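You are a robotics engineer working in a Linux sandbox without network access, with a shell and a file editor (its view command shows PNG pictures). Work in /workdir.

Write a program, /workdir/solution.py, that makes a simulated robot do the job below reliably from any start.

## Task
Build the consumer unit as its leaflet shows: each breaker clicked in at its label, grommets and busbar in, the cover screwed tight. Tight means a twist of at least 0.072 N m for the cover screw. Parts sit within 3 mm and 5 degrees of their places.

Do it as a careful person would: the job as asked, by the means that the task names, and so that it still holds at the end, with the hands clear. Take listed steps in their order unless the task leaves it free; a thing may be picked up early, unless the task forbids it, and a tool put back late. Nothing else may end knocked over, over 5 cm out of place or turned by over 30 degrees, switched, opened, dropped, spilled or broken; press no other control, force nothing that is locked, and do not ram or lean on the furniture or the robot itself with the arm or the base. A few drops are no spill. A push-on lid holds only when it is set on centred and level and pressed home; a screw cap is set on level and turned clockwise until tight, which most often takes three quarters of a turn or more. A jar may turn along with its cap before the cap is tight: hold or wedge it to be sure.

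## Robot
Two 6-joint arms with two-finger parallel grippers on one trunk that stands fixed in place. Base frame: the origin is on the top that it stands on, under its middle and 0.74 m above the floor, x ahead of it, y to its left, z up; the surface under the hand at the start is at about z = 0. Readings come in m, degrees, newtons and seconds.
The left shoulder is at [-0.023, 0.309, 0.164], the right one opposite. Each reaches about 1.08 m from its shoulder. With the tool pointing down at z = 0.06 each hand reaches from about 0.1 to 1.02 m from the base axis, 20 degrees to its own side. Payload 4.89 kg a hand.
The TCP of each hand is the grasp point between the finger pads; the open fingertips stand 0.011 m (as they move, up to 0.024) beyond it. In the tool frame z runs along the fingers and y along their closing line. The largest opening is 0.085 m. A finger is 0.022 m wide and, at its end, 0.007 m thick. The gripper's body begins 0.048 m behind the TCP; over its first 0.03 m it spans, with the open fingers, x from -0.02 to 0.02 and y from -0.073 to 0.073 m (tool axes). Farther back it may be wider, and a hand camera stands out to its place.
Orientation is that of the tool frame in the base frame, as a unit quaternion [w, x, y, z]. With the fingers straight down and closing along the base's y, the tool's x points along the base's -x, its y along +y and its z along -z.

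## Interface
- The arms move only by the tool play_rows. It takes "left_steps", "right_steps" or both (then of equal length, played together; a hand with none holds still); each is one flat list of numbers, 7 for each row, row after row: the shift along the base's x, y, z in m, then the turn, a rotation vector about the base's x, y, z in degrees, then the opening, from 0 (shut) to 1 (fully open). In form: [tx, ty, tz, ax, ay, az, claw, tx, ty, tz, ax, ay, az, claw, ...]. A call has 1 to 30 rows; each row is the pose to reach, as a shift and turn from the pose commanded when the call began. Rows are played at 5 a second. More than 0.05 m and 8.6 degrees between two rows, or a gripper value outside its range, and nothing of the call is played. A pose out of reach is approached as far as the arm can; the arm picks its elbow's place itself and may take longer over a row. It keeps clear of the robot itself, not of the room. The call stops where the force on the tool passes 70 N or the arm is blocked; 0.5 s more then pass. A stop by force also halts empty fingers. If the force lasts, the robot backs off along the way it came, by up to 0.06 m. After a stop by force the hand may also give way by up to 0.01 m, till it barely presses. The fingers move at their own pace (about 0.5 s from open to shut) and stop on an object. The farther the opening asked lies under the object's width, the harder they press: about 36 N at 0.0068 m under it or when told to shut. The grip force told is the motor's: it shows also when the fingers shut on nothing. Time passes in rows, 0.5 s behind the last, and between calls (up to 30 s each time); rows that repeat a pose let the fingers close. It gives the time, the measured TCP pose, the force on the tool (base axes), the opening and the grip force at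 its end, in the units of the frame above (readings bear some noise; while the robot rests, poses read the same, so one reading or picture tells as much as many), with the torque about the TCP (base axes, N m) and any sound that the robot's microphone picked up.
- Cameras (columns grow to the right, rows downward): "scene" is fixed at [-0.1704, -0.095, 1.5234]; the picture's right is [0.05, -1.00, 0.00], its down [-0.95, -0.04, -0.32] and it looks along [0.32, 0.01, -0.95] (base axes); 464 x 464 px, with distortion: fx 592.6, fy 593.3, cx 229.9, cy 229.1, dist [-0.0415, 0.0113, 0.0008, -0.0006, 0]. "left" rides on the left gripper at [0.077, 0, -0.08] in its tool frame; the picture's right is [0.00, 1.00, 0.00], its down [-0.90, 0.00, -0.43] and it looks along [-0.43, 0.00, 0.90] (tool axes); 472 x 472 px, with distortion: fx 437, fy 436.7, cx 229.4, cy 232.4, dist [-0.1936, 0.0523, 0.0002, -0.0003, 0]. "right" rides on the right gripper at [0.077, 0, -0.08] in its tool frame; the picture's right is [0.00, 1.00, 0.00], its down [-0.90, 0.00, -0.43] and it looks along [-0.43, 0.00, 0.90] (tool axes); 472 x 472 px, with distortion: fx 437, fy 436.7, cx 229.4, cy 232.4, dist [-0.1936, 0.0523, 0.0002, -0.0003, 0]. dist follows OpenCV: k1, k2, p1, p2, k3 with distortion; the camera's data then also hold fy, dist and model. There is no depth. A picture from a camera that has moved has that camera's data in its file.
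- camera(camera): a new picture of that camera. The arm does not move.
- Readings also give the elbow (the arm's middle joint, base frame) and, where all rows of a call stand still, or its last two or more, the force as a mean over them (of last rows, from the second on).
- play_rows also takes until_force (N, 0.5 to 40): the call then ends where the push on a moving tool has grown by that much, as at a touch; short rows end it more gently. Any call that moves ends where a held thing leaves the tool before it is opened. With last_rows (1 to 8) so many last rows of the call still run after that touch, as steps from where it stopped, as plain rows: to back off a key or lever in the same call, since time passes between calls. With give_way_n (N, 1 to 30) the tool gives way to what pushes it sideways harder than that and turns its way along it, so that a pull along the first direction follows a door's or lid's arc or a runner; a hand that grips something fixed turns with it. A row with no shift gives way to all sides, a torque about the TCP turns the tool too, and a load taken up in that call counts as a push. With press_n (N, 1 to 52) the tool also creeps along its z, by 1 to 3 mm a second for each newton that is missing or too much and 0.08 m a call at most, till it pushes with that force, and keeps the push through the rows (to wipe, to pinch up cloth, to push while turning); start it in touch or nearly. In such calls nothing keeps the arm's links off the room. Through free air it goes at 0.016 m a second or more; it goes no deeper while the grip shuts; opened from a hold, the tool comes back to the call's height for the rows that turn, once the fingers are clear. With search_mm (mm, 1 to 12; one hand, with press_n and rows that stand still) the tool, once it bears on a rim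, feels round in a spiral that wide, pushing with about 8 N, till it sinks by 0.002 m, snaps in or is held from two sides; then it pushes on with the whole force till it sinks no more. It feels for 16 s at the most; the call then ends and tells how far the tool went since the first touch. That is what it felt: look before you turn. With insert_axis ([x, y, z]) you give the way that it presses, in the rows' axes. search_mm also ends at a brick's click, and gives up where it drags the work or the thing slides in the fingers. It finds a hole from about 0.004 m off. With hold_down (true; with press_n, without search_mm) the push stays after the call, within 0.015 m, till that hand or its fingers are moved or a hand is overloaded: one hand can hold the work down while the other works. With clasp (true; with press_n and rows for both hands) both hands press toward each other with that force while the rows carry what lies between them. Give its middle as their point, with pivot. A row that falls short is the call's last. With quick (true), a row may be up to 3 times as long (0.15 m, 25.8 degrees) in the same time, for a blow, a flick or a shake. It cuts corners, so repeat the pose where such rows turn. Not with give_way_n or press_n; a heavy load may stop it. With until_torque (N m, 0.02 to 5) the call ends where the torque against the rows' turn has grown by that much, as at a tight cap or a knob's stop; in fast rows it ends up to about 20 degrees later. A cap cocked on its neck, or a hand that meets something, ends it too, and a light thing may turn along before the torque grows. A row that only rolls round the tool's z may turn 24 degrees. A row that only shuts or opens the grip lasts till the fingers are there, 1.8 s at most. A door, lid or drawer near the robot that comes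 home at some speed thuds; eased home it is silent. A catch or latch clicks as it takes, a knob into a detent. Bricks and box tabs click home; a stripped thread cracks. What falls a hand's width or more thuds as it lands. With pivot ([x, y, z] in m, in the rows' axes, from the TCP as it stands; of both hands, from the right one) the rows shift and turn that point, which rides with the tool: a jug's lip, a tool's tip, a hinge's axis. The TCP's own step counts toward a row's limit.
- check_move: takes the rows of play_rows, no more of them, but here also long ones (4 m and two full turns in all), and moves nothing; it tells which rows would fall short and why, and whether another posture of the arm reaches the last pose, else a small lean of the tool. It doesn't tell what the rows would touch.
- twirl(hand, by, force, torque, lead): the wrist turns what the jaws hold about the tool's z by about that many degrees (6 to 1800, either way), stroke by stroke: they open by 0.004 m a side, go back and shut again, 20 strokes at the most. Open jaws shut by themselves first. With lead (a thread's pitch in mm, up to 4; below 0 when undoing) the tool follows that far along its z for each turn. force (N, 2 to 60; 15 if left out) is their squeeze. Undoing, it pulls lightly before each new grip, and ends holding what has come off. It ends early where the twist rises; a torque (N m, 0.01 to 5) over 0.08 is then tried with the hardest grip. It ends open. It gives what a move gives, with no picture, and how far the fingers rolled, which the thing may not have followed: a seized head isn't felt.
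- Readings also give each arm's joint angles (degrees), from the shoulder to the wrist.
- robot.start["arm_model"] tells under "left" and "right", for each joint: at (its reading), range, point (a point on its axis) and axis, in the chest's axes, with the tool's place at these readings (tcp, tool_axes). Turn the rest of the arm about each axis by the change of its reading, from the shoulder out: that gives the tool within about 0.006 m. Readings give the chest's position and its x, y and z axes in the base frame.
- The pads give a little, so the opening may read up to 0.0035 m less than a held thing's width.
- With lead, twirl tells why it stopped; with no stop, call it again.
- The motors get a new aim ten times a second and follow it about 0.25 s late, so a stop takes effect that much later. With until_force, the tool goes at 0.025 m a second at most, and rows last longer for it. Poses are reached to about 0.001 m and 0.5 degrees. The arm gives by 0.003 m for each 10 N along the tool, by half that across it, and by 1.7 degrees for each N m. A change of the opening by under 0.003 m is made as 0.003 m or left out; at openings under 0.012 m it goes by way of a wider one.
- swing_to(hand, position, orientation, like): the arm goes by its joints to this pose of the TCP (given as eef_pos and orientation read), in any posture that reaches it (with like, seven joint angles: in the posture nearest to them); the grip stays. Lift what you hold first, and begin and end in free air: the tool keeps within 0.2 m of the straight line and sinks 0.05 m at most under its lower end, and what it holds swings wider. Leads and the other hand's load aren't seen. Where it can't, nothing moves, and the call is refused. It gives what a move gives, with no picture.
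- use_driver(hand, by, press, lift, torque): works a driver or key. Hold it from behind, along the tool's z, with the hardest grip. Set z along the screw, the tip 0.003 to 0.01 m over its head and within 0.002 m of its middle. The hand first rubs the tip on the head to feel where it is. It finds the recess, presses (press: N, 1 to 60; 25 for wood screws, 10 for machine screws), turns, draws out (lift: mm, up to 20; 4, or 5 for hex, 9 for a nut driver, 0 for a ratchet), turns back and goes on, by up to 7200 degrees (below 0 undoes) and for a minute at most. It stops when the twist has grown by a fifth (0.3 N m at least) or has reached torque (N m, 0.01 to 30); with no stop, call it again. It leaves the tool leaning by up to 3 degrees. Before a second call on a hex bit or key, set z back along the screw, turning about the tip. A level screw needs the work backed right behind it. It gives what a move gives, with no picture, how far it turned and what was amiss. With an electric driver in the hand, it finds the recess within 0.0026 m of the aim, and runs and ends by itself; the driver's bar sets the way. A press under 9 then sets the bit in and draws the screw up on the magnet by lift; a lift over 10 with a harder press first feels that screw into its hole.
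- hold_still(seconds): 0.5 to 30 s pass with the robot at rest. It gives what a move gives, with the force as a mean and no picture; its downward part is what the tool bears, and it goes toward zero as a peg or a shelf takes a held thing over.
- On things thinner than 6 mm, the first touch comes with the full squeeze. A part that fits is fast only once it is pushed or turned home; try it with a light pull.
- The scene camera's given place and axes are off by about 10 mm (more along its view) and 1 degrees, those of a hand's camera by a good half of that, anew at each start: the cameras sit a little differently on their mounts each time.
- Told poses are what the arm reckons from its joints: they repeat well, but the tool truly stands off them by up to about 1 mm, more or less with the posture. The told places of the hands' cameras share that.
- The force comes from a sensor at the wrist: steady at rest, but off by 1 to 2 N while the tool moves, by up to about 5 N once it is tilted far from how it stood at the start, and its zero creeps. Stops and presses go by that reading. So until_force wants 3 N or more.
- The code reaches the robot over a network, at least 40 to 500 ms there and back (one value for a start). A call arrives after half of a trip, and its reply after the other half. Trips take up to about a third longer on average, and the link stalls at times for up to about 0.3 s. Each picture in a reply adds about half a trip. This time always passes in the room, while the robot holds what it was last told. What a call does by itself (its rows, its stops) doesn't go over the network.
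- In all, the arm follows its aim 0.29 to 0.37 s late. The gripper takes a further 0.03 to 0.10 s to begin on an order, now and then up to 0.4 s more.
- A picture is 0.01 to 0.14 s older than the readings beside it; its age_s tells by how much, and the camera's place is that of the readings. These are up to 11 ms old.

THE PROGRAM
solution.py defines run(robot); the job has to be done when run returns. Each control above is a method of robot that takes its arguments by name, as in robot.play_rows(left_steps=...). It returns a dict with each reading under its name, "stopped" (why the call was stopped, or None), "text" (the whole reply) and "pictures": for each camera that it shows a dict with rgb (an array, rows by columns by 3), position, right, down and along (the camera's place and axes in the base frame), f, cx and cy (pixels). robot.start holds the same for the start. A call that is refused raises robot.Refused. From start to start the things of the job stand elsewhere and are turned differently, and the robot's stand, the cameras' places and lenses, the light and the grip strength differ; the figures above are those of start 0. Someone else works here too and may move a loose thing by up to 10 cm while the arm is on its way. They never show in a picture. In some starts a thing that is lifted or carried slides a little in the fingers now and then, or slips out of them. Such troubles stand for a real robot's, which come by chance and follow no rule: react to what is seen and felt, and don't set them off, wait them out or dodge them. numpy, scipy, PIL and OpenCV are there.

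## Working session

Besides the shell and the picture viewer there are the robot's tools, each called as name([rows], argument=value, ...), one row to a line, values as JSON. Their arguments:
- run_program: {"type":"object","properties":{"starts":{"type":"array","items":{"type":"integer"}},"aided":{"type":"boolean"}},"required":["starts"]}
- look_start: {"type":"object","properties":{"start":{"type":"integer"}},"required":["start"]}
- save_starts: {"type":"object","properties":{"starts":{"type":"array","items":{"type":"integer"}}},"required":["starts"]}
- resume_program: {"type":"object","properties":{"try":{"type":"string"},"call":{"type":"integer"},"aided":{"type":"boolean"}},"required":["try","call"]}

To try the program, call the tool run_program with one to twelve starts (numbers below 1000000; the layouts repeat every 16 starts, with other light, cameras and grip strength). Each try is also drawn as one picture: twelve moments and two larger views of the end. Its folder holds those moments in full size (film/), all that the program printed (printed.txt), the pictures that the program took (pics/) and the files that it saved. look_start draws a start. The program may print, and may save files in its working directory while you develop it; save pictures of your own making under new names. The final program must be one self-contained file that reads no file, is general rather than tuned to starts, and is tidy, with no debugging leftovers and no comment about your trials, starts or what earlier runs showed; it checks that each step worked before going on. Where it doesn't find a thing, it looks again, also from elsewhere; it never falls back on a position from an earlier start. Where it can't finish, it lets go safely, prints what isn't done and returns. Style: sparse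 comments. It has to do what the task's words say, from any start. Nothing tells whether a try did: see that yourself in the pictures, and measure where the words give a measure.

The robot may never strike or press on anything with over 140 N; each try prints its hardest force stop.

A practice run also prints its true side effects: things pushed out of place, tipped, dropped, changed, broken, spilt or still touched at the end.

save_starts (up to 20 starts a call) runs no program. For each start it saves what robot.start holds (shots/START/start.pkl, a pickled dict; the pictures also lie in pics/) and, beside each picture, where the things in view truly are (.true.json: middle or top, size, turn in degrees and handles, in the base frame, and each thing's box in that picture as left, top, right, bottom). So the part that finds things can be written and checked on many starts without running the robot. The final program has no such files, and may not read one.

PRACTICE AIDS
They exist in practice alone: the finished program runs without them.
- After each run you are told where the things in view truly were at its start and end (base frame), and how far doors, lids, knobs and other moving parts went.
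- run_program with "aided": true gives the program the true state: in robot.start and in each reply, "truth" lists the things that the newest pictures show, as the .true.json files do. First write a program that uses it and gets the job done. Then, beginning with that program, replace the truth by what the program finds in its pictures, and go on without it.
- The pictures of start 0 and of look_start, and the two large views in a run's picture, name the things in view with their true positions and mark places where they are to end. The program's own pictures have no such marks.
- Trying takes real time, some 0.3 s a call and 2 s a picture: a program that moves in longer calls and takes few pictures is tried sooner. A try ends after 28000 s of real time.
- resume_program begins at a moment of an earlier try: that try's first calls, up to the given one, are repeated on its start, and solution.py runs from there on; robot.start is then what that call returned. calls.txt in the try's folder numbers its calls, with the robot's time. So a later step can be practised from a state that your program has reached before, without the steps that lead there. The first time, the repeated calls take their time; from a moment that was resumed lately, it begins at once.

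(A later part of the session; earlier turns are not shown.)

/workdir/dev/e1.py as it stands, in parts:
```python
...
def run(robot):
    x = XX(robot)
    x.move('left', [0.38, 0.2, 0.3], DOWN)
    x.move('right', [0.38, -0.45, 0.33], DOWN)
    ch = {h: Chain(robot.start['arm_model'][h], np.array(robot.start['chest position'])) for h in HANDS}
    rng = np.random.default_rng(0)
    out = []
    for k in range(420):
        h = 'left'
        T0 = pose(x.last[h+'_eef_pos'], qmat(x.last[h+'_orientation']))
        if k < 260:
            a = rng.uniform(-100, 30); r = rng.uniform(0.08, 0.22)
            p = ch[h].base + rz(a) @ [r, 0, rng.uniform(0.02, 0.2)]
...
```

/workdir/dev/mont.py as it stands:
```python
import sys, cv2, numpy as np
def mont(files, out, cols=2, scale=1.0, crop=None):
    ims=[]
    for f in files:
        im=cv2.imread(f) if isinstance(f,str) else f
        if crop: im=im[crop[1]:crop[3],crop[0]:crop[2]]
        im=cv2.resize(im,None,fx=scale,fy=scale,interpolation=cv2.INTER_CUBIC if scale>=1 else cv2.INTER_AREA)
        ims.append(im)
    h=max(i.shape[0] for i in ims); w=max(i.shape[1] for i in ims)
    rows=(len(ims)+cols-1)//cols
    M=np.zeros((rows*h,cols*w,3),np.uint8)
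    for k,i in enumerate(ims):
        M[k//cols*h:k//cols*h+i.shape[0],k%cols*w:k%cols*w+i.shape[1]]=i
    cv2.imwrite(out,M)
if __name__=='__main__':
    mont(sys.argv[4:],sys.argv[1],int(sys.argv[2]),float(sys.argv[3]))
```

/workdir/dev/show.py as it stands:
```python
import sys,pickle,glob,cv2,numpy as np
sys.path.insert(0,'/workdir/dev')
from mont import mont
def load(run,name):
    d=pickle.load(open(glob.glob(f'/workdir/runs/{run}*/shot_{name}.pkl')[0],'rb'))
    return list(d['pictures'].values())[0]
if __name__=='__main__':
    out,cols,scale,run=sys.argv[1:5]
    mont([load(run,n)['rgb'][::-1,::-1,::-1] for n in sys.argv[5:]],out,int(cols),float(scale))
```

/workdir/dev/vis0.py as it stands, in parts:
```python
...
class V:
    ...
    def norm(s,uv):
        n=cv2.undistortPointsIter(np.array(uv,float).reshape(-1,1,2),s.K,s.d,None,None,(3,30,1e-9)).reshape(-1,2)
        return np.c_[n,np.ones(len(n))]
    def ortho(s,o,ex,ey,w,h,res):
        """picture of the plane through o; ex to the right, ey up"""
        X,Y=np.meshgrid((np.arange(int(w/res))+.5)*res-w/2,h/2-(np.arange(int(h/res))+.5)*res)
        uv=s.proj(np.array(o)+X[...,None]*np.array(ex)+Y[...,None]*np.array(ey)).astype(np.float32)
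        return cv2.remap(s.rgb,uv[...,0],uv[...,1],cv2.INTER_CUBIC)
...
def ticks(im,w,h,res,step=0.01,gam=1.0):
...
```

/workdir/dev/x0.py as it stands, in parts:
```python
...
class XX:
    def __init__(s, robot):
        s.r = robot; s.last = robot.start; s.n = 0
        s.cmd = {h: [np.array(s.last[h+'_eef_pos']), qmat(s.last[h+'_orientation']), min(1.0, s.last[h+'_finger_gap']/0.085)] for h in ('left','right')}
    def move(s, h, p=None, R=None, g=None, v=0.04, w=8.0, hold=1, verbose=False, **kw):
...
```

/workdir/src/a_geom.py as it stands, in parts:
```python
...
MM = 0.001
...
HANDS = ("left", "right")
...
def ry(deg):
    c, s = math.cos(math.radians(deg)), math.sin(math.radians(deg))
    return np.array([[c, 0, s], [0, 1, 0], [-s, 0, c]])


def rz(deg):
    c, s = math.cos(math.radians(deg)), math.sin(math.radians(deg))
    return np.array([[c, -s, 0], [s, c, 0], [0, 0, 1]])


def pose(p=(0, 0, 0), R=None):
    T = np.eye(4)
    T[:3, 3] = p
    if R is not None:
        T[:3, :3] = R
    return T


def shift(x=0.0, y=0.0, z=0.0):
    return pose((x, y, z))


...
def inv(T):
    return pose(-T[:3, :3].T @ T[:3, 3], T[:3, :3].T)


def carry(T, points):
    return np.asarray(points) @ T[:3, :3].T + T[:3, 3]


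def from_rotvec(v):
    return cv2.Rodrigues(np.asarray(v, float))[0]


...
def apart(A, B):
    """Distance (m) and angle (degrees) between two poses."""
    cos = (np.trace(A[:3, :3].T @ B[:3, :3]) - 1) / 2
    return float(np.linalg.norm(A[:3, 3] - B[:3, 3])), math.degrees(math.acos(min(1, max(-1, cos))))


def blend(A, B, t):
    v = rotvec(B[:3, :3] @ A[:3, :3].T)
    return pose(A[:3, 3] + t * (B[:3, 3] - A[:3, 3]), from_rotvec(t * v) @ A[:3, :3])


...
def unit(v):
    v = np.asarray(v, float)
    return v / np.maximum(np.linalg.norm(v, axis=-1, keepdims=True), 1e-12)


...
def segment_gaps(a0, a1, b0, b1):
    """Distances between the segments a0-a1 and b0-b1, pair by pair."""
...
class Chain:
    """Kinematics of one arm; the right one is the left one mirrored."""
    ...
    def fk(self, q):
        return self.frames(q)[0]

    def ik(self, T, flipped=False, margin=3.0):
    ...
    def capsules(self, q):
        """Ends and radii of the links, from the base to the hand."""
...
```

```bash
cd /workdir; grep -E "left_eef_pos|left_ft|gap" runs/006_start2/printed.txt | paste - - - ; cat > dev/fitself.py <<'E'
import sys,re,pickle; sys.path.insert(0,'/workdir/src')
from a_geom import *
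out,last,start=pickle.load(open('/workdir/runs/006_start2/probe.pkl','rb'))
ch={h:Chain(start['arm_model'][h],np.array(start['chest position'])) for h in HANDS}
for h in HANDS:
    q=np.delete(last[h+'_joint angles'],2); T=ch[h].fk(q); print(T[:3,3],last[h+'_eef_pos'],ch[h].ik(T),q)
qr=np.delete(last['right_joint angles'],2)
import collections
print(collections.Counter(re.sub(r'[\d.,-]+','',t.split('(row')[-1].split(';')[0]) for _,t in out))
def caps(h,q):
    T,a,b,r=ch[h].capsules(q)
    ex=[((0,-.045,-.07),(0,.045,-.07),.025),((0,-.05,-.06),(0,-.05,.0),.012),((0,.05,-.06),(0,.05,0),.012),((.08,0,-.093),(.08,0,-.093),.018)]
    return np.r_[a,carry(T,[e[0] for e in ex])],np.r_[b,carry(T,[e[1] for e in ex])],np.r_[r,[e[2] for e in ex]]
res=collections.defaultdict(list)
for k,(Ts,t) in enumerate(out):
    m=re.search(r'\(row (\d+): (.*?); short by ([\d.]+) m and ([\d.]+)',t)
    if not m or 'meet' not in m[2]: continue
    i=int(m[1])-1; 
    if i<3: continue
    d,a=apart(Ts[i-1],Ts[i]); f=1-float(m[3])/d
    q=ch['left'].ik(blend(Ts[i-1],Ts[i],f),margin=0)
    if q is None: continue
    A,B,r=caps('left',q)
    if k>=360:
        A2,B2,r2=caps('right',qr); G=segment_gaps(A[:,None],B[:,None],A2[None],B2[None])-r[:,None]-r2[None]; kind='other'
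    elif k>=260:
        A2=np.array([[0,0,0],[0,0,.1],[-.08,0,.09]]);B2=np.array([[0,0,.04],[-.25,0,1.1],[.06,0,.09]]);r2=np.array([.045,.016,.025])
        G=segment_gaps(A[:,None],B[:,None],A2[None],B2[None])-r[:,None]-r2[None]; kind='mast'
    else:
        G=segment_gaps(A[:,None],B[:,None],A[None],B[None])-r[:,None]-r[None]; kind='self'
        I,J=np.indices(G.shape); G[~(((I>=5)&(J<=2))|((I>=7)&(J<=4)))]=1
    i,j=np.unravel_index(G.argmin(),G.shape); res[kind,int(i),int(j)].append(round(G.min()*1000))
for k in sorted(res): print(k,sorted(res[k]))
E
python3 dev/fitself.py
```

```text
left_eef_pos: [0.1399, -0.0555, 0.0243]	left_ft_force: [-0.1, -0.3, 1.3]	left_finger_gap: 0.0091
left_eef_pos: [0.1401, -0.0552, 0.0222]	left_ft_force: [-0.2, -0.6, 1.0]	left_finger_gap: 0.0432
left_eef_pos: [0.1396, -0.0544, 0.0211]	left_ft_force: [-0.9, -0.6, 1.6]	left_finger_gap: 0.0851
left_eef_pos: [0.1403, -0.055, 0.0266]	left_ft_force: [0.1, -0.3, 1.4]	left_finger_gap: 0.0077
left_eef_pos: [0.1399, -0.0544, 0.025]	left_ft_force: [0.4, -0.8, 1.9]	left_finger_gap: 0.0077
left_eef_pos: [0.1402, -0.0556, 0.0368]	left_ft_force: [0.3, -0.4, 1.4]	left_finger_gap: 0.0077
[0.37987985 0.19962241 0.3004288 ] [0.3799, 0.1995, 0.3001] [ 14.4 -17.3 111.3  94.   90.   14.4] [ 14.4 -17.3 111.3  94.   90.   14.4]
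[ 0.37965815 -0.45021256  0.33057483] [0.3795, -0.4505, 0.3302] [-30.  -27.8 113.   85.1  90.1 -30. ] [-30.  -27.8 113.   85.1  90.1 -30. ]
Counter({" : the arm would meet the robot's body": 263, 'every row is in reach': 92, ' : the arm would meet the other arm': 52, ' : joint  at its end ( is at the shoulder)': 10, " : the arm can't take that pose from this posture": 3})
('mast', 6, 1) [-2, 4, 4, 4, 62]
('mast', 7, 1) [6, 7]
('mast', 8, 1) [-2, -2]
('mast', 9, 1) [2, 8, 49]
('mast', 9, 2) [-10]
('mast', 10, 0) [22]
('mast', 10, 1) [2, 7, 7, 7, 8, 8, 60]
('mast', 10, 2) [-19, -15, -11, -3, 1, 2, 2, 3, 27, 118, 132]
('mast', 11, 1) [4, 4, 8, 61]
('mast', 11, 2) [-26, -22, -18, 0, 8]
('mast', 12, 1) [-3, -1, 0, 0, 1, 2, 2, 2, 2, 3, 3, 3, 3, 3, 4, 30]
('other', 5, 11) [36]
('other', 6, 6) [8, 9]
('other', 6, 9) [-7, 4]
('other', 7, 4) [10]
('other', 7, 6) [14, 16, 18]
('other', 8, 11) [-2]
('other', 9, 1) [6, 10, 13, 14, 16, 22]
('other', 9, 2) [18, 26]
('other', 10, 1) [11, 12, 13, 14, 15, 16, 17, 17, 18, 20, 22, 23, 25, 27]
('other', 11, 1) [20, 24]
('other', 12, 1) [4, 13, 19]
('other', 12, 2) [-4, -3, 1, 3, 9, 10, 17, 17, 24, 26, 28]
('self', 5, 0) [37, 38, 38, 38, 39, 40]
('self', 7, 4) [80, 82]
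('self', 9, 1) [21, 24, 27, 32, 33, 33, 33, 34, 34, 35, 35, 36, 36, 37, 38, 38, 38, 40, 41, 41]
('self', 10, 0) [21, 29]
('self', 10, 1) [9, 14, 15, 15, 17, 18, 18, 19, 19, 21, 21, 21, 22, 22, 22, 22, 23, 23, 23, 23, 23, 23, 23, 23, 23, 24, 24, 24, 24, 25, 25, 25, 25, 25, 25, 26, 26, 26, 26, 26, 26, 28, 28, 28, 29, 31, 32, 33, 34, 36, 36, 36, 38, 39, 39, 39, 40, 40, 40]
('self', 11, 0) [25]
('self', 11, 1) [2, 10, 14, 17, 18, 18, 18, 18, 19, 19, 19, 19, 19, 20, 20, 22, 22, 22, 23, 23, 23, 23, 24, 24, 24, 25, 25, 25, 25, 28, 28, 29, 30, 30, 30, 30, 31, 31, 32, 33, 33, 34, 35, 36, 37, 39, 41, 42, 43, 50, 68]
('self', 12, 0) [19, 31, 36]
('self', 12, 1) [12, 14, 16, 17, 17, 17, 17, 17, 17, 17, 18, 18, 18, 18, 18, 18, 19, 19, 19, 19, 19, 19, 19, 19, 19, 20, 20, 20, 20, 20, 20, 20, 20, 20, 21, 21, 21, 21, 21, 21, 21, 22, 22, 22, 22, 23, 23, 23, 23, 24, 24, 24, 24, 24, 25, 25, 26, 26, 27, 28, 28, 31, 32, 34, 36, 51]
```

```bash
cd /workdir; cat > src/b_shapes.py <<'E'


# ---------------------------------------------------------------- shapes (sizes in mm)

PAINT = {
    "white": (225, 222, 215), "black": (45, 45, 45), "grey": (105, 105, 108), "steel": (150, 148, 145),
    "wood": (205, 165, 110), "copper": (175, 105, 55), "red": (190, 35, 35), "orange": (225, 105, 35),
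    "yellow": (230, 185, 40), "green": (35, 140, 65), "blue": (40, 85, 175), "purple": (110, 65, 160),
}


def box(paint, x, y, z, rounded=False, solid=True):
    """A block or an upright cylinder; a side is a (low, high) pair or a half width."""
    ends = np.array([sorted(s) if isinstance(s, tuple) else (-s, s) for s in (x, y, z)], float) * MM
    return ends[:, 0], ends[:, 1], paint, rounded, solid


def rod(paint, x, y, r, z, solid=True):
    return box(paint, (x - r, x + r), (y - r, y + r), z, True, solid)


def patch(paint, x, y, z):
    return box(paint, x, y, (z - 0.4, z + 0.02), solid=False)


def spot(paint, x, y, r, z):
    return rod(paint, x, y, r, (z - 0.4, z + 0.02), solid=False)


class Shape:
    def __init__(self, pieces, step=3.0):
        self.lo, self.hi = np.array([p[0] for p in pieces]), np.array([p[1] for p in pieces])
        self.colour = np.array([PAINT[p[2]] for p in pieces], float)
        self.paint = np.array([list(PAINT).index(p[2]) for p in pieces])
        self.round = np.array([p[3] for p in pieces])
        self.solid = np.array([p[4] for p in pieces])
        self.mid, self.half = (self.lo + self.hi) / 2, (self.hi - self.lo) / 2
        self.bounds = np.array([self.lo.min(0), self.hi.max(0)])
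        self.centre = self.bounds.mean(0)
        self.corners = np.array([c for k in np.flatnonzero(self.solid)
                                 for c in itertools.product(*zip(self.lo[k], self.hi[k]))])
        self.step = step * MM
        self.points, self.tangents = self.trace_edges()

    def paint_at(self, points):
        d = np.abs(points[:, None] - self.mid)
        in_circle = np.hypot(d[..., 0], d[..., 1]) < self.half[:, 0]
        inside = (d < self.half).all(-1) & (in_circle | ~self.round)
        last = len(self.lo) - 1 - inside[:, ::-1].argmax(1)
        return np.where(inside.any(1), self.paint[last], -1)

    def trace_edges(self):
        """Points on the creases and paint borders, with their directions."""
        rows = []
        for mid, half, rounded in zip(self.mid, self.half, self.round):
            if rounded:
                for a in np.linspace(0, 360, max(10, int(9 * half[0] / self.step)), endpoint=False):
                    R = rz(a)
                    rows += [(mid + half[0] * R[:, 0] + s * half[2] * Z, R[:, 1], R[:, 0], Z) for s in (-1, 1)]
                continue
            for t, u, v in ((X, Y, Z), (Y, Z, X), (Z, X, Y)):
                length = 2 * half @ t
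                n = max(1, round(length / self.step)) if length > 1.5 * MM else 0
                rows += [(mid + ((k + 0.5) / n - 0.5) * length * t + (a * u + b * v) * half, t, u, v)
                         for k in range(n) for a in (-1, 1) for b in (-1, 1)]
        P, T, U, V = np.array(rows).transpose(1, 0, 2)
        around = np.array([self.paint_at(P + 0.15 * MM * (a * U + b * V))
                           for a, b in ((1, 1), (1, -1), (-1, -1), (-1, 1))])
        filled = (around >= 0).sum(0)
        top = np.sort(around, 0)
        real = (filled % 2 == 1) | ((filled == 2) & (top[2] != top[3]))
        _, first = np.unique(np.round(np.c_[P / (0.2 * MM), np.abs(T)][real]), axis=0, return_index=True)
        return P[real][first], T[real][first]

    def outline(self, eye):
        """The edge points, and the sides of the cylinders as seen from eye."""
        P, T = [self.points], [self.tangents]
        for k in np.flatnonzero(self.round & (self.half[:, 2] > MM)):
            side = unit(np.cross(Z, eye - self.mid[k])) * self.half[k, 0]
            n = max(2, round(2 * self.half[k, 2] / self.step))
            axis = self.mid[k] + np.outer((2 * np.arange(n) + 1) / n - 1, Z * self.half[k, 2])
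            P += [axis + side, axis - side]
            T += [np.tile(Z, (2 * n, 1))]
        return np.concatenate(P), np.concatenate(T)

    def cast(self, eye, rays):
        """For each ray: how far it gets (in ray lengths), the piece it meets and that face's axis."""
        rays = np.where(np.abs(rays) < 1e-9, 1e-9, rays)[:, None]
        a, b = (self.lo - eye) / rays, (self.hi - eye) / rays
        near, far = np.minimum(a, b), np.maximum(a, b)
        if self.round.any():
            o, d = (eye - self.mid[self.round])[:, :2], rays[..., :2]
            dd, od = (d * d).sum(-1), (o * d).sum(-1)
            disc = od ** 2 - dd * ((o * o).sum(-1) - self.half[self.round, 0] ** 2)
            root = np.where(disc > 0, np.sqrt(np.abs(disc)), -dd)
            near[:, self.round, :2] = ((-od - root) / dd)[..., None]
            far[:, self.round, :2] = ((-od + root) / dd)[..., None]
        enter = near.max(-1)
        enter = np.where((enter < far.min(-1)) & (enter > 0), enter, np.inf)
        piece = enter.argmin(1)
        n = np.arange(len(piece))
        return enter[n, piece], np.where(np.isfinite(enter[n, piece]), piece, -1), near[n, piece].argmax(-1)


class Thing:
    def __init__(self, name, shape, T):
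        self.name, self.shape, self.T = name, shape, T

    @property
    def middle(self):
        return carry(self.T, self.shape.centre)
E
cat > dev/models_p.py <<'E'
def breaker_shape(ways, paint, p=None):
    d = dict(w=0.2, L=41, ch=17.7, zf=4.5, zs=46.5, n=22, zn=72, p0=-19, p1=1, pw=1.6, l0=-14.5, l1=-7.5, lw=2.3, zl=81, sy=30, sr=2.8, s0=-37.2, s1=-33.8, sw=3.5, nw=0.0)
    if p == 'keys': return d
    d.update(p or {}); globals().update({'_'+k: v for k, v in d.items()})
    w = 9*ways-_w
    pieces = [box('white', w, _L, (_zf, _zs)), box('white', w-_nw, _n, (_zs, _zn))]
    pieces += [box('white', w, (s*_ch, s*_L), (0, _zf)) for s in (-1, 1)]
    if paint:
        pieces += [patch(paint, w-_pw, (_p0, _p1), _zn), box(paint, w-_lw, (_l0, _l1), (_zn, _zl))]
        for x in (np.arange(ways)-(ways-1)/2)*18:
            pieces += [spot('black', x, s*_sy, _sr, _zs) for s in (-1, 1)]
            pieces += [patch('black', (x-_sw, x+_sw), (_s0, _s1), _zs)]
    return Shape(pieces)

def base_shape(p=None):
    d = dict(X=116, Y=75, t=3, zt=82, zf=14.5, px=93, py=10, hx=104, hr=2.8, nw=14, nx=60, zn=56, rx=90, ry=17.5, zr=22, bx=132, by=87, zb=12, sx=25, sw=6, sy=2.6)
    if p == 'keys': return d
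    d.update(p or {}); globals().update({'_'+k: v for k, v in d.items()})
    far = (_Y-_t, _Y)
    pieces = [box('wood', _bx, _by, (0, _zb)), box('white', _X, _Y, (_zb, _zf)), box('white', _X, (-_Y, _t-_Y), (_zf, _zt)), box('white', _X, far, (_zf, _zn)),
              box('steel', _rx, _ry, (_zr-1, _zr))]
    for s in (-1, 1):
        pieces += [box('white', (s*(_X-_t), s*_X), _Y, (_zf, _zt)), box('white', (s*_px, s*_X), _py, (_zf, _zt)), spot('black', s*_hx, 0, _hr, _zt),
                   box('white', (s*_nw, s*(_nx-_nw)), far, (_zn, _zt)), box('white', (s*(_nx+_nw), s*_X), far, (_zn, _zt))]
    pieces += [patch('grey', (k*_sx-_sw, k*_sx+_sw), _sy, _zr) for k in range(-3, 4)]
    return Shape(pieces, 6)

def cover_shape(p=None):
    d = dict(X=116, Y=75, z0=5.5, z1=8.5, wx=91, wy=23, rx=87, r0=31.5, r1=43.5, zr=25, hx=104, hr=2.8, l0=-52, l1=92, m0=-70, m1=-50)
    if p == 'keys': return d
    d.update(p or {}); globals().update({'_'+k: v for k, v in d.items()})
    pieces = []
    for s in (-1, 1):
        pieces += [box('white', _X, (s*_wy, s*_Y), (_z0, _z1)), box('white', (s*_wx, s*_X), _wy, (_z0, _z1)), box('white', _rx, (s*_r0, s*_r1), (_z1, _zr)), spot('black', s*_hx, 0, _hr, _z1)]
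    pieces += [patch('yellow', (_l0, _l1), (_m0, _m1), _z1)]
    return Shape(pieces, 6)

def grommet_shape(p=None):
    d = dict(X=17, Y=4.5, Z=30.5, gx=13.8, gy=1.7)
    if p == 'keys': return d
    d.update(p or {}); globals().update({'_'+k: v for k, v in d.items()})
    return Shape([box('black', _gx, _gy, (4, _Z))]+[box('black', _X, (s*_gy, s*_Y), (0, _Z)) for s in (-1, 1)], 2)

def busbar_shape(p=None):
    d = dict(X=53, Y=4.5, z0=10, z1=15, tx=11, ty=4, zt=27, w=3, t=1.2)
    if p == 'keys': return d
    d.update(p or {}); globals().update({'_'+k: v for k, v in d.items()})
    return Shape([box('grey', _X, _Y, (_z0, _z1)), box('grey', _tx, _ty, (_z1, _zt))]+[box('copper', (x-_w, x+_w), _t, (0, _z0)) for x in range(-45, 46, 18)], 2.5)

def screw_shape(p=None):
    d = dict(R=4.5, H=4, r=2.4, L=14)
    if p == 'keys': return d
    d.update(p or {}); globals().update({'_'+k: v for k, v in d.items()})
    return Shape([rod('steel', 0, 0, _R, (0, _H)), rod('steel', 0, 0, _r, (-_L, 0))], 1.2)

def rack_shape(p=None):
    d = dict(X=170, Y=15, Z=14, p0=-160+10, pitch=60, pw=18, py=5, s0=45, s1=155, sy=2)
    if p == 'keys': return d
    d.update(p or {}); globals().update({'_'+k: v for k, v in d.items()})
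    return Shape([box('wood', _X, _Y, (0, _Z))]+[patch('copper', (_p0+k*_pitch-_pw, _p0+k*_pitch+_pw), _py, _Z) for k in range(3)]+[patch('black', (_s0, _s1), _sy, _Z)], 6)
E
cat > src/c_view.py <<'E'


# ---------------------------------------------------------------- pictures and pose fitting

class View:
    """One picture. mount is the correction of the told camera pose, shared by a hand's pictures."""

    def __init__(self, picture, mount, hides=()):
        self.rgb = cv2.GaussianBlur(np.asarray(picture["rgb"], np.float32), (0, 0), 0.6)
        self.f = np.array([picture["f"], picture.get("fy", picture["f"])])
        self.c = np.array([picture["cx"], picture["cy"]])
        self.dist = np.array(picture.get("dist", np.zeros(5)), float)
        u, _, vt = np.linalg.svd(np.c_[picture["right"], picture["down"], picture["along"]])
        self.told = pose(picture["position"], u @ vt)
        self.mount, self.hides = mount, list(hides)
        self.size = np.array(self.rgb.shape[1::-1])
        slopes = np.linalg.norm(self.rgb[:, 2:] - self.rgb[:, :-2], axis=2) / 2
        self.grain = 0.4 + float(np.percentile(slopes, 35))

    @property
    def T(self):
        return self.told @ self.mount

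    def project(self, points):
        T = self.T
        c = (points - T[:3, 3]) @ T[:3, :3]
        depth = np.maximum(c[..., 2], 1e-4)
        x, y = np.clip(c[..., 0] / depth, -1.1, 1.1), np.clip(c[..., 1] / depth, -1.1, 1.1)
        k1, k2, p1, p2, k3 = self.dist
        r = x * x + y * y
        s = 1 + r * (k1 + r * (k2 + r * k3))
        bent = np.stack([x * s + 2 * p1 * x * y + p2 * (r + 2 * x * x),
                         y * s + 2 * p2 * x * y + p1 * (r + 2 * y * y)], -1)
        return bent * self.f + self.c

    def sample(self, uv):
        uv = np.asarray(uv, np.float32).reshape(len(uv), -1, 2)
        return cv2.remap(self.rgb, uv, None, cv2.INTER_LINEAR, borderMode=cv2.BORDER_REPLICATE)

    def sees(self, points, others=(), border=4):
        uv = self.project(points)
        free = ((uv > border) & (uv < self.size - 1 - border)).all(1)
        for thing in [*self.hides, *others]:
            if not free.any():
                break
            back = inv(thing.T)
            eye = carry(back, self.T[:3, 3])
            rays = carry(back, points[free]) - eye
            radius = np.linalg.norm(thing.shape.bounds[1] - thing.shape.centre)
            if np.linalg.norm(np.cross(unit(rays), thing.shape.centre - eye), axis=1).min() < radius:
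                free[free] = thing.shape.cast(eye, rays)[0] > 1 - 0.5 * MM / np.linalg.norm(rays, axis=1)
        return free


class Edges:
    """The edges of a shape that a view should show, and the steps in the picture near them."""

    def __init__(self, shape, T, view, others=()):
        self.view = view
        eye = carry(inv(T), view.T[:3, 3])
        P, along = shape.outline(eye)
        keep = view.sees(carry(T, P), others)
        P, along = P[keep], along[keep]
        across = np.cross(unit(P - eye), along)
        far = np.linalg.norm(P - eye, axis=1)
        keep = (shape.cast(eye, P - eye)[0] > 1 - 0.4 * MM / far) & (np.linalg.norm(across, axis=1) > 0.25)
        P, along = P[keep], along[keep]
        pixel = unit(across[keep]) * far[keep, None] / view.f[0]
        pieces, faces = [], []
        for offset in (-2.2, -0.6, 0.6, 2.2):
            _, piece, axis = shape.cast(eye, P + offset * pixel - eye)
            pieces.append(piece)
            faces.append(np.where(piece < 0, -1, 3 * shape.paint[piece] + axis))
        lone = (faces[0] == faces[1]) & (faces[2] == faces[3])
        change = (shape.colour[pieces[2]] - shape.colour[pieces[1]]) * ((pieces[1] >= 0) & (pieces[2] >= 0))[:, None]
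        plain = faces[1] == faces[2]
        self.P, self.along, self.pixel = P[lone], along[lone], pixel[lone]
        self.change = (unit(change) * (np.linalg.norm(change, axis=1) > 150)[:, None])[lone]
        self.weight = np.where(plain, 0.4, 1.0)[lone]

    def __len__(self):
        return len(self.P)

    def search(self, T, reach):
        view, P = self.view, carry(T, self.P)
        self.uv = view.project(P)
        along = unit(view.project(carry(T, self.P + 0.2 * MM * self.along)) - self.uv)
        normal = np.c_[-along[:, 1], along[:, 0]]
        side = view.project(carry(T, self.P + self.pixel)) - self.uv
        self.normal = normal * np.where((normal * side).sum(1) < 0, -1, 1)[:, None]
        s = np.arange(-reach - 1.25, reach + 1.3, 0.5)
        grid = self.uv[:, None] + s[:, None] * self.normal[:, None]
        profile = sum(view.sample(grid + k * along[:, None]) for k in (-1.2, 0, 1.2)) / 3
        slope = (profile[:, 3:] - profile[:, :-3]) / 1.5
        signed = np.maximum((slope * self.change[:, None]).sum(-1), 0)
        g = np.where(self.change.any(1)[:, None], signed, np.linalg.norm(slope, axis=-1))
        a, b, c = g[:, :-2], g[:, 1:-1], g[:, 2:]
        peak = (b >= a) & (b > c)
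        self.at = s[2:-3] + 0.25 + 0.25 * (a - c) / np.where(peak, a - 2 * b + c, -np.inf)
        b = b * peak
        self.strength = b ** 2 / (b ** 2 + (2.5 * view.grain) ** 2 + 0.1 * b.max(1, keepdims=True) ** 2)

    def match(self, T, width):
        """Misses in pixels, their weights, the points, and how the misses change as the points move."""
        P = carry(T, self.P)
        uv = self.view.project(P)
        miss = self.at - ((uv - self.uv) * self.normal).sum(1)[:, None]
        good = self.strength / (1 + (miss / width) ** 2) ** 2
        n, best = np.arange(len(P)), good.argmax(1)
        slope = np.stack([((self.view.project(P + 1e-5 * e) - uv) * self.normal).sum(1) for e in (X, Y, Z)], 1)
        return miss[n, best], good[n, best] * self.weight, P, slope / 1e-5


def nudge(T, x, pivot, axes):
    R = from_rotvec(axes @ x[3:])
    return pose(pivot + R @ (T[:3, 3] - pivot) + axes @ x[:3], R @ T[:3, :3])


def twist_rows(P, slope, pivot, axes):
    return np.c_[slope @ axes, np.cross(P - pivot, slope) @ axes]


def spread(mm, deg):
    return np.r_[np.multiply(mm, MM), np.radians(deg)]


ON_TABLE = spread((20, 20, 1.0), (0.4, 0.4, 20))
EDGE_NOISE = 1.0


def fit(shape, T0, views, sigma=ON_TABLE, axes=np.eye(3), reaches=(6, 4, 2.5, 2), others=(), pivot=None):
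    """The pose near T0 at which the shape's edges lie on the pictures', the share that do, and their count."""
    pivot = carry(T0, shape.centre) if pivot is None else pivot
    x, T, seen = np.zeros(6), T0, []
    for k, reach in enumerate(reaches):
        if k % 2 == 0:
            seen = [e for e in (Edges(shape, T, v, others) for v in views) if len(e)]
        for e in seen:
            e.search(T, reach)
        for width in (0.8, 0.55, 0.4):
            H, b = np.diag(sigma ** -2.0), -x / sigma ** 2
            for e in seen:
                miss, w, P, slope = e.match(T, width * reach)
                J = twist_rows(P, slope, pivot + axes @ x[:3], axes)
                H += J.T @ (J * w[:, None]) / EDGE_NOISE ** 2
                b += J.T @ (miss * w) / EDGE_NOISE ** 2
            x = x + np.linalg.solve(H, b)
            T = nudge(T0, x, pivot, axes)
    count = sum(e.weight.sum() for e in seen)
    return T, sum(e.match(T, 1.6)[1].sum() for e in seen) / max(count, 1), count
E
cat > dev/lib.py <<'E'
import glob,pickle,sys,os
sys.path.insert(0,'/workdir/dev')
for f in sorted(glob.glob('/workdir/src/*.py')): exec(compile(open(f).read(),f,'exec'))
from mont import mont
from show import load
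def draw(view,things,scale=3,reach=2,crop=True,others=(),gam=0.8,size=None):
    im=(255*(np.clip(view.rgb,0,255)[...,::-1]/255)**gam).astype(np.uint8)
    pts=[]
    for shape,T in things:
        e=Edges(shape,T,view,others)
        if len(e):
            e.search(T,reach); m,w,_,_=e.match(T,1.6); pts+=list(zip(e.uv,w/e.weight))
    o=np.zeros(2)
    if crop and pts:
        U=np.array([p[0] for p in pts]); c=(U.min(0)+U.max(0))/2; h=(U.max(0)-U.min(0)).max()/2+12
        o=c-h; scale=(size or 450)/(2*h); n=int(size or 450)
    else: n=int(472*scale)
    im=cv2.warpAffine(im,np.array([[scale,0,-o[0]*scale],[0,scale,-o[1]*scale]]),(n,n),flags=cv2.INTER_CUBIC)
    for uv,w in pts: cv2.circle(im,tuple(int(x) for x in np.round((uv-o)*scale*16)),18,(0,int(255*min(1,2*w)),int(255*min(1,2-2*w))),-1,cv2.LINE_AA,4)
    return im
E
cat > dev/measure.py <<'E'
from lib import *
exec(open('/workdir/dev/models_p.py').read())
CAL=pickle.load(open('/workdir/dev/cal0.pkl','rb'))
MO={h:pose(c[:3],from_rotvec(c[3:])) for h,c in CAL.items()}
def W(n,run='004'): return View(load(run,n),MO[n[0] if run!='003' else 'L'])
def measure(make,keys,sets,p=None,fixed=(),rounds=4,sigma=ON_TABLE):
    p=dict(keys,**(p or {}))
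    Ts=[s[0] for s in sets]
    for it in range(rounds):
        sh=make(p)
        for i,s in enumerate(sets): Ts[i],sc,n=fit(sh,Ts[i],s[1],sigma,reaches=(8,6,4,2.5) if it==0 else (2.5,2))
        names=[k for k in p if k not in fixed]
        from scipy.spatial import cKDTree
        shs=[make(dict(p,**{k:p[k]+0.013})) for k in names]
        Js=[];ms=[];ws=[]
        vi=0; nv=sum(len(s[1]) for s in sets)
        for i,s in enumerate(sets):
            for v in s[1]:
                e=Edges(sh,Ts[i],v)
                if not len(e): continue
                e.search(Ts[i],5 if it<2 else 3); m,w,P,sl=e.match(Ts[i],3 if it<2 else 1.2)
                eye=carry(inv(Ts[i]),v.T[:3,3]); cols=[]
                for s2 in shs:
                    Q=s2.outline(eye)[0]; d,ix=cKDTree(Q).query(e.P); D=(Q[ix]-e.P)*(d<0.00008)[:,None]/0.013
                    cols.append(((D@Ts[i][:3,:3].T)*sl).sum(1))
                Jp=np.zeros((len(m),6*len(sets)+3*nv)); Jp[:,6*i:6*i+6]=twist_rows(P,sl,Ts[i][:3,3],np.eye(3)); Jp[:,6*len(sets)+3*vi:][:,:3]=sl; vi+=1
                Js.append(np.c_[np.array(cols).T,Jp]); ms.append(m); ws.append(w)
        J=np.concatenate(Js);m=np.concatenate(ms);w=np.concatenate(ws)
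        pri=np.r_[np.full(len(names),1.5),np.tile(sigma,len(sets)),np.full(3*nv,0.0002)]
        H=J.T@(J*w[:,None])*4+np.diag(pri**-2.); x=np.linalg.solve(H,J.T@(m*w)*4); sd=np.sqrt(np.diag(np.linalg.inv(H)))
        for k,d in zip(names,x): p[k]+=d
        for i in range(len(sets)): Ts[i]=nudge(Ts[i],x[len(names)+6*i:][:6],Ts[i][:3,3],np.eye(3))
    print(' '.join(f'{k}={p[k]:.2f}({s:.2f})' for k,s in zip(names,sd)),'score %.2f'%sc)
    for T in Ts: print('  ',np.round(carry(T,sh.centre)*1000,1),'org',np.round(T[:3,3]*1000,1),np.round(Rotation.from_matrix(T[:3,:3]).as_euler('ZYX',degrees=True),2))
    return make(p),Ts
if __name__=='__main__':
    ims=[]
    vs=[W('Lbox%d'%k) for k in range(9)]+[W('006','003'),W('005','003')]
    T0=pose([0.3535,-0.0142,0],rz(-90))
    sh,Ts=measure(base_shape,base_shape('keys'),[(T0,vs),(T0,[W('Rbox%d'%k) for k in range(8)])],fixed=['zt']); ims+=[draw(vs[k],[(sh,Ts[0])],size=600) for k in (1,6)]
    vs=[W('Lcov%d'%k) for k in range(5)]
    sh,Ts=measure(cover_shape,cover_shape('keys'),[(pose([.376,.268,0],rz(-92)),vs)],fixed=['z1']); ims+=[draw(vs[1],[(sh,Ts[0])],size=600)]
    vs=[W('Rsock%d'%k) for k in range(5)]
    sh,Ts=measure(lambda p:breaker_shape(1,'blue',p),breaker_shape(1,0,'keys'),[(pose([.371,-.32,0],rz(-82)),vs)]); ims+=[draw(vs[2],[(sh,Ts[0])],size=600)]
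    vs=[W('Lgrom%d'%k) for k in range(4)]
    sh,Ts=measure(grommet_shape,grommet_shape('keys'),[(pose([.175,.102,0],rz(36)),vs)]); ims+=[draw(vs[3],[(sh,Ts[0])],size=600)]
    vs=[W('Lbus%d'%k) for k in range(4)]
    sh,Ts=measure(busbar_shape,busbar_shape('keys'),[(pose([.121,.03,0],rz(97)),vs)]); ims+=[draw(vs[2],[(sh,Ts[0])],size=600)]
    mont(ims,'/workdir/v/a.png',3,1)
E
time python3 dev/measure.py
```

```text
X=115.81(0.04) Y=74.84(0.03) t=2.83(0.01) zf=14.19(0.05) px=90.35(0.04) py=9.95(0.02) hx=103.95(0.05) hr=2.46(0.02) nw=14.14(0.02) nx=59.90(0.04) zn=53.97(0.05) rx=90.21(0.05) ry=17.20(0.02) zr=21.67(0.05) bx=135.67(0.06) by=84.80(0.04) zb=11.06(0.08) sx=25.00(0.02) sw=5.92(0.03) sy=2.52(0.02) score 0.74
   [353.7 -14.1  41.4] org [353.7 -14.1   0.4] [-8.994e+01  4.000e-02  1.000e-02]
   [355.7 -16.   40.7] org [ 3.557e+02 -1.600e+01 -3.000e-01] [-9.021e+01 -9.000e-02 -4.000e-02]
X=116.00(1.50) Y=74.81(1.50) z0=8.49(1.50) wx=90.74(1.50) wy=23.33(1.50) rx=86.77(0.11) r0=31.49(0.04) r1=42.40(0.05) zr=23.10(0.09) hx=103.91(0.11) hr=2.90(0.04) l0=-52.01(0.12) l1=91.88(0.15) m0=-68.84(0.08) m1=-49.06(0.06) score 0.76
   [374.4 268.5  15.5] org [ 3.743e+02  2.685e+02 -1.000e-01] [-9.148e+01 -6.000e-02 -1.300e-01]
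w=0.26(0.02) L=40.87(0.05) ch=17.66(0.14) zf=4.41(0.13) zs=45.00(0.11) n=22.10(0.04) zn=69.99(0.13) p0=-18.86(0.07) p1=1.03(0.08) pw=1.57(0.04) l0=-14.51(0.09) l1=-8.28(0.08) lw=2.60(0.08) zl=79.07(0.15) sy=29.11(0.10) sr=2.26(0.06) s0=-36.63(0.09) s1=-33.24(0.10) sw=3.68(0.08) nw=0.04(0.03) score 0.68
   [ 371.2 -320.6   40.4] org [ 371.1 -320.7    0.8] [-82.5   -0.12  -0.11]
X=16.97(0.04) Y=4.54(0.02) Z=29.99(0.11) gx=13.67(0.05) gy=1.79(0.03) score 0.72
   [173.9 102.7  15.1] org [1.739e+02 1.026e+02 1.000e-01] [36.4  0.1 -0.3]
X=52.65(0.07) Y=4.39(0.02) z0=11.68(0.11) z1=15.98(0.11) tx=10.65(0.04) ty=4.00(0.03) zt=28.76(0.12) w=2.95(0.04) t=0.86(0.08) score 0.70
   [120.1  31.2  12.2] org [120.1  31.3  -2.2] [96.66 -0.26  0.24]
real	0m9.755s
user	0m10.019s
sys	0m0.299s
```

View /workdir/v/a.png

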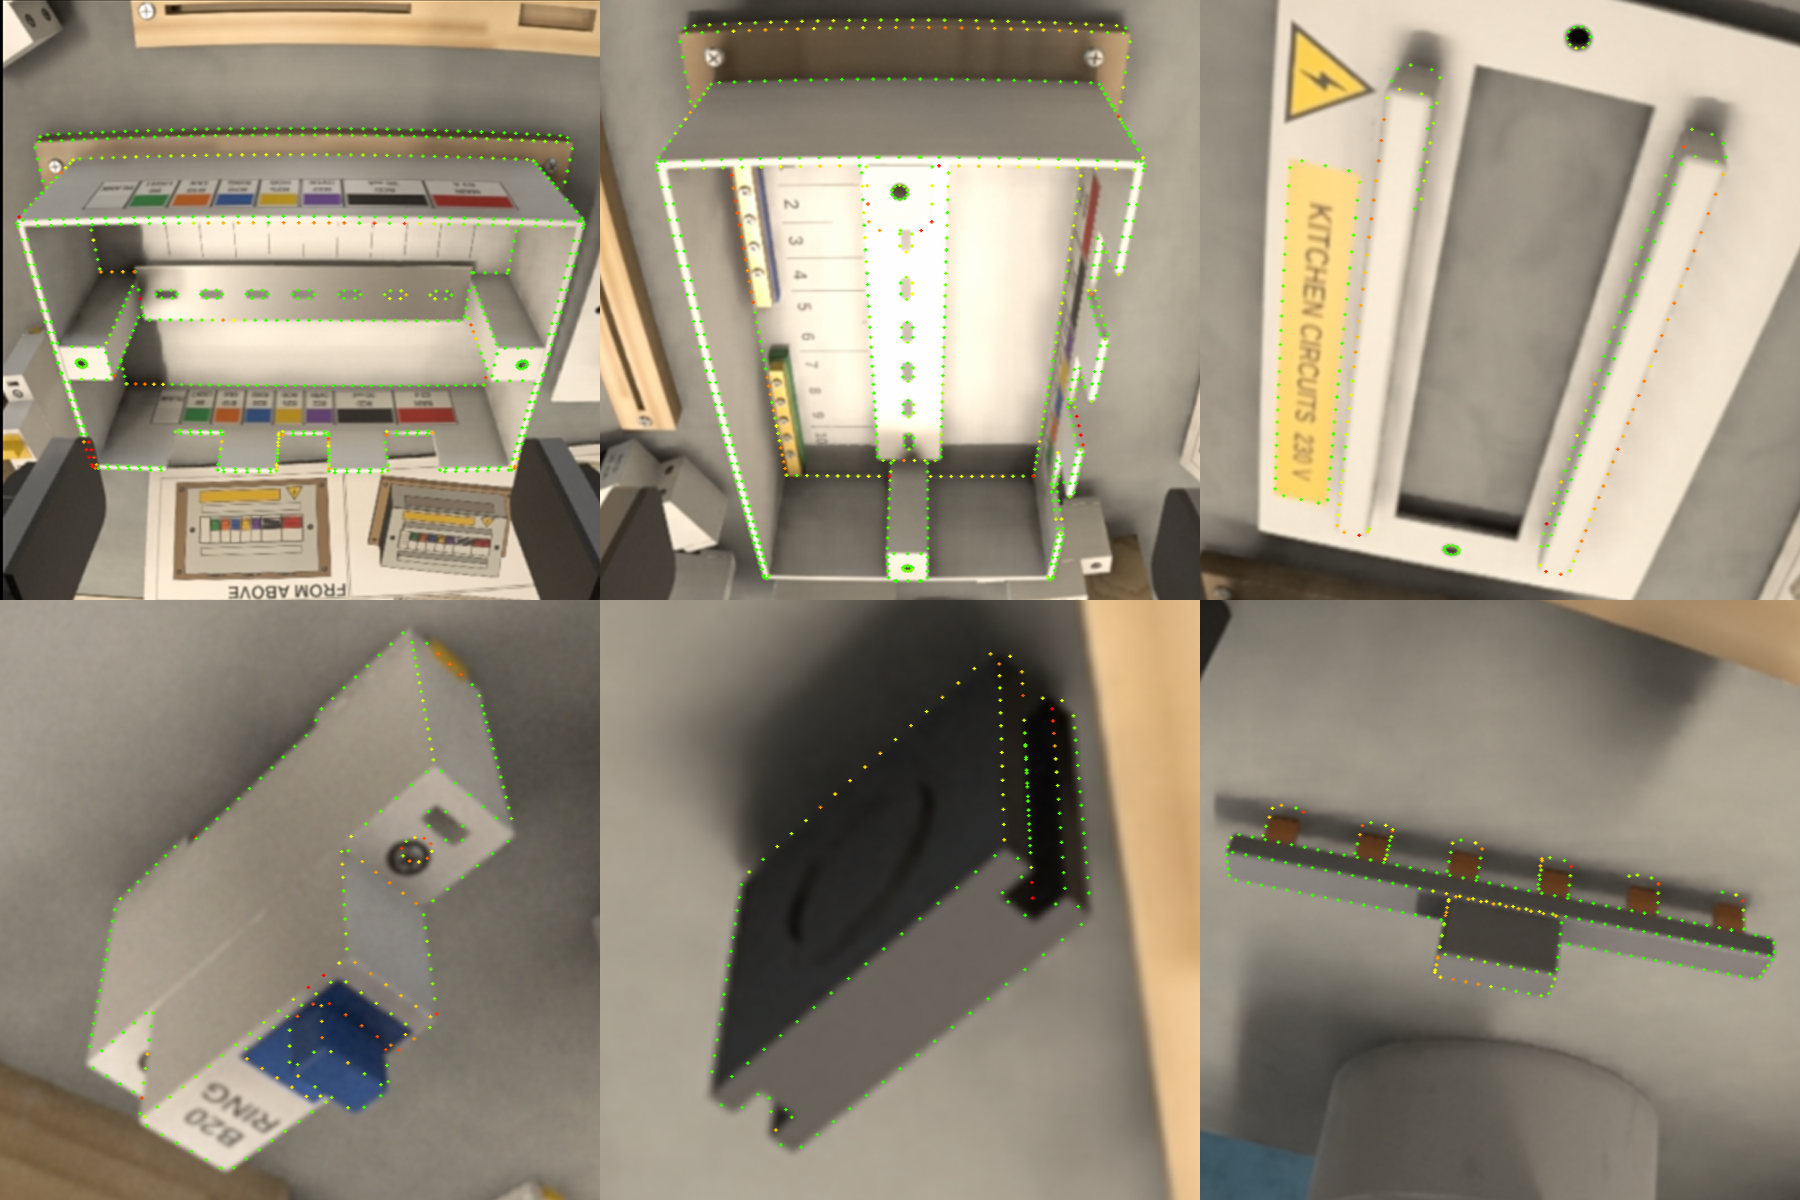

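```bash
cd /workdir; cat > dev/m2.py <<'E'
from measure import *
import vis0
ims=[]
vs=[W('Lcov%d'%k) for k in range(5)]+[W('007','003'),W('008','003')]
sh,Ts=measure(cover_shape,cover_shape('keys'),[(pose([.3744,.2685,0],rz(-91.5)),vs)],dict(z0=5.5,z1=8.5,zr=23.5),fixed=['z0']); ims+=[draw(vs[k],[(sh,Ts[0])],size=600) for k in (1,3)]
vs=[W('Lscrew%d'%k,'005') for k in range(3)]
best=None
for yaw in range(0,360,10):
  sh=screw_shape()
  T=pose([.130,.236,0.0035],rz(yaw)@ry(80))@shift(z=0.005)
  T,sc,n=fit(sh,T,vs,spread((5,5,.5),(3,3,20)),reaches=(8,6,4,3))
  if best is None or sc>best[0]: best=(sc,T)
sh,Ts=measure(screw_shape,screw_shape('keys'),[(best[1],vs)],sigma=spread((5,5,1),(5,5,20))); print(Ts[0][:3,2]); ims+=[draw(vs[k],[(sh,Ts[0])],size=600) for k in (1,2)]
v=[vis0.W('008','003'),vis0.W('009','003'),vis0.W('007','003'),vis0.W('Lbox1'),vis0.W('005','003')]
a=np.concatenate([vis0.ticks(v[k].ortho([0.205,y,0.014],[0,-1,0],[1,0,0],.36,.06,.0003),.36,.06,.0003) for k,y in ((0,0.2),(1,0.0),(3,0.0))],0)
M=np.zeros((1200,1800,3),np.uint8)
for k,i in enumerate(ims): M[k//3*600:k//3*600+600,k%3*600:k%3*600+600]=i
M[600:600+a.shape[0],600:600+a.shape[1]]=a[:600,:1200]
cv2.imwrite('/workdir/v/a.png',M)
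E
python3 dev/m2.py
```

```text
X=115.91(0.08) Y=74.77(0.05) z1=5.58(0.04) wx=90.66(0.07) wy=23.32(0.02) rx=86.80(0.09) r0=31.43(0.03) r1=42.33(0.04) zr=20.34(0.07) hx=103.84(0.09) hr=2.88(0.03) l0=-51.95(0.09) l1=91.84(0.11) m0=-68.77(0.06) m1=-49.02(0.05) score 0.80
   [374.4 268.6  15.9] org [374.3 268.6   3. ] [-9.148e+01 -8.000e-02 -4.000e-02]
R=4.45(0.03) H=3.05(0.06) r=2.41(0.03) L=14.07(0.07) score 0.67
   [130.3 236.2   2.9] org [127.1 231.9   4. ] [-114.51   78.36   12.34]
[-0.59135717 -0.78195121  0.19710152]
```

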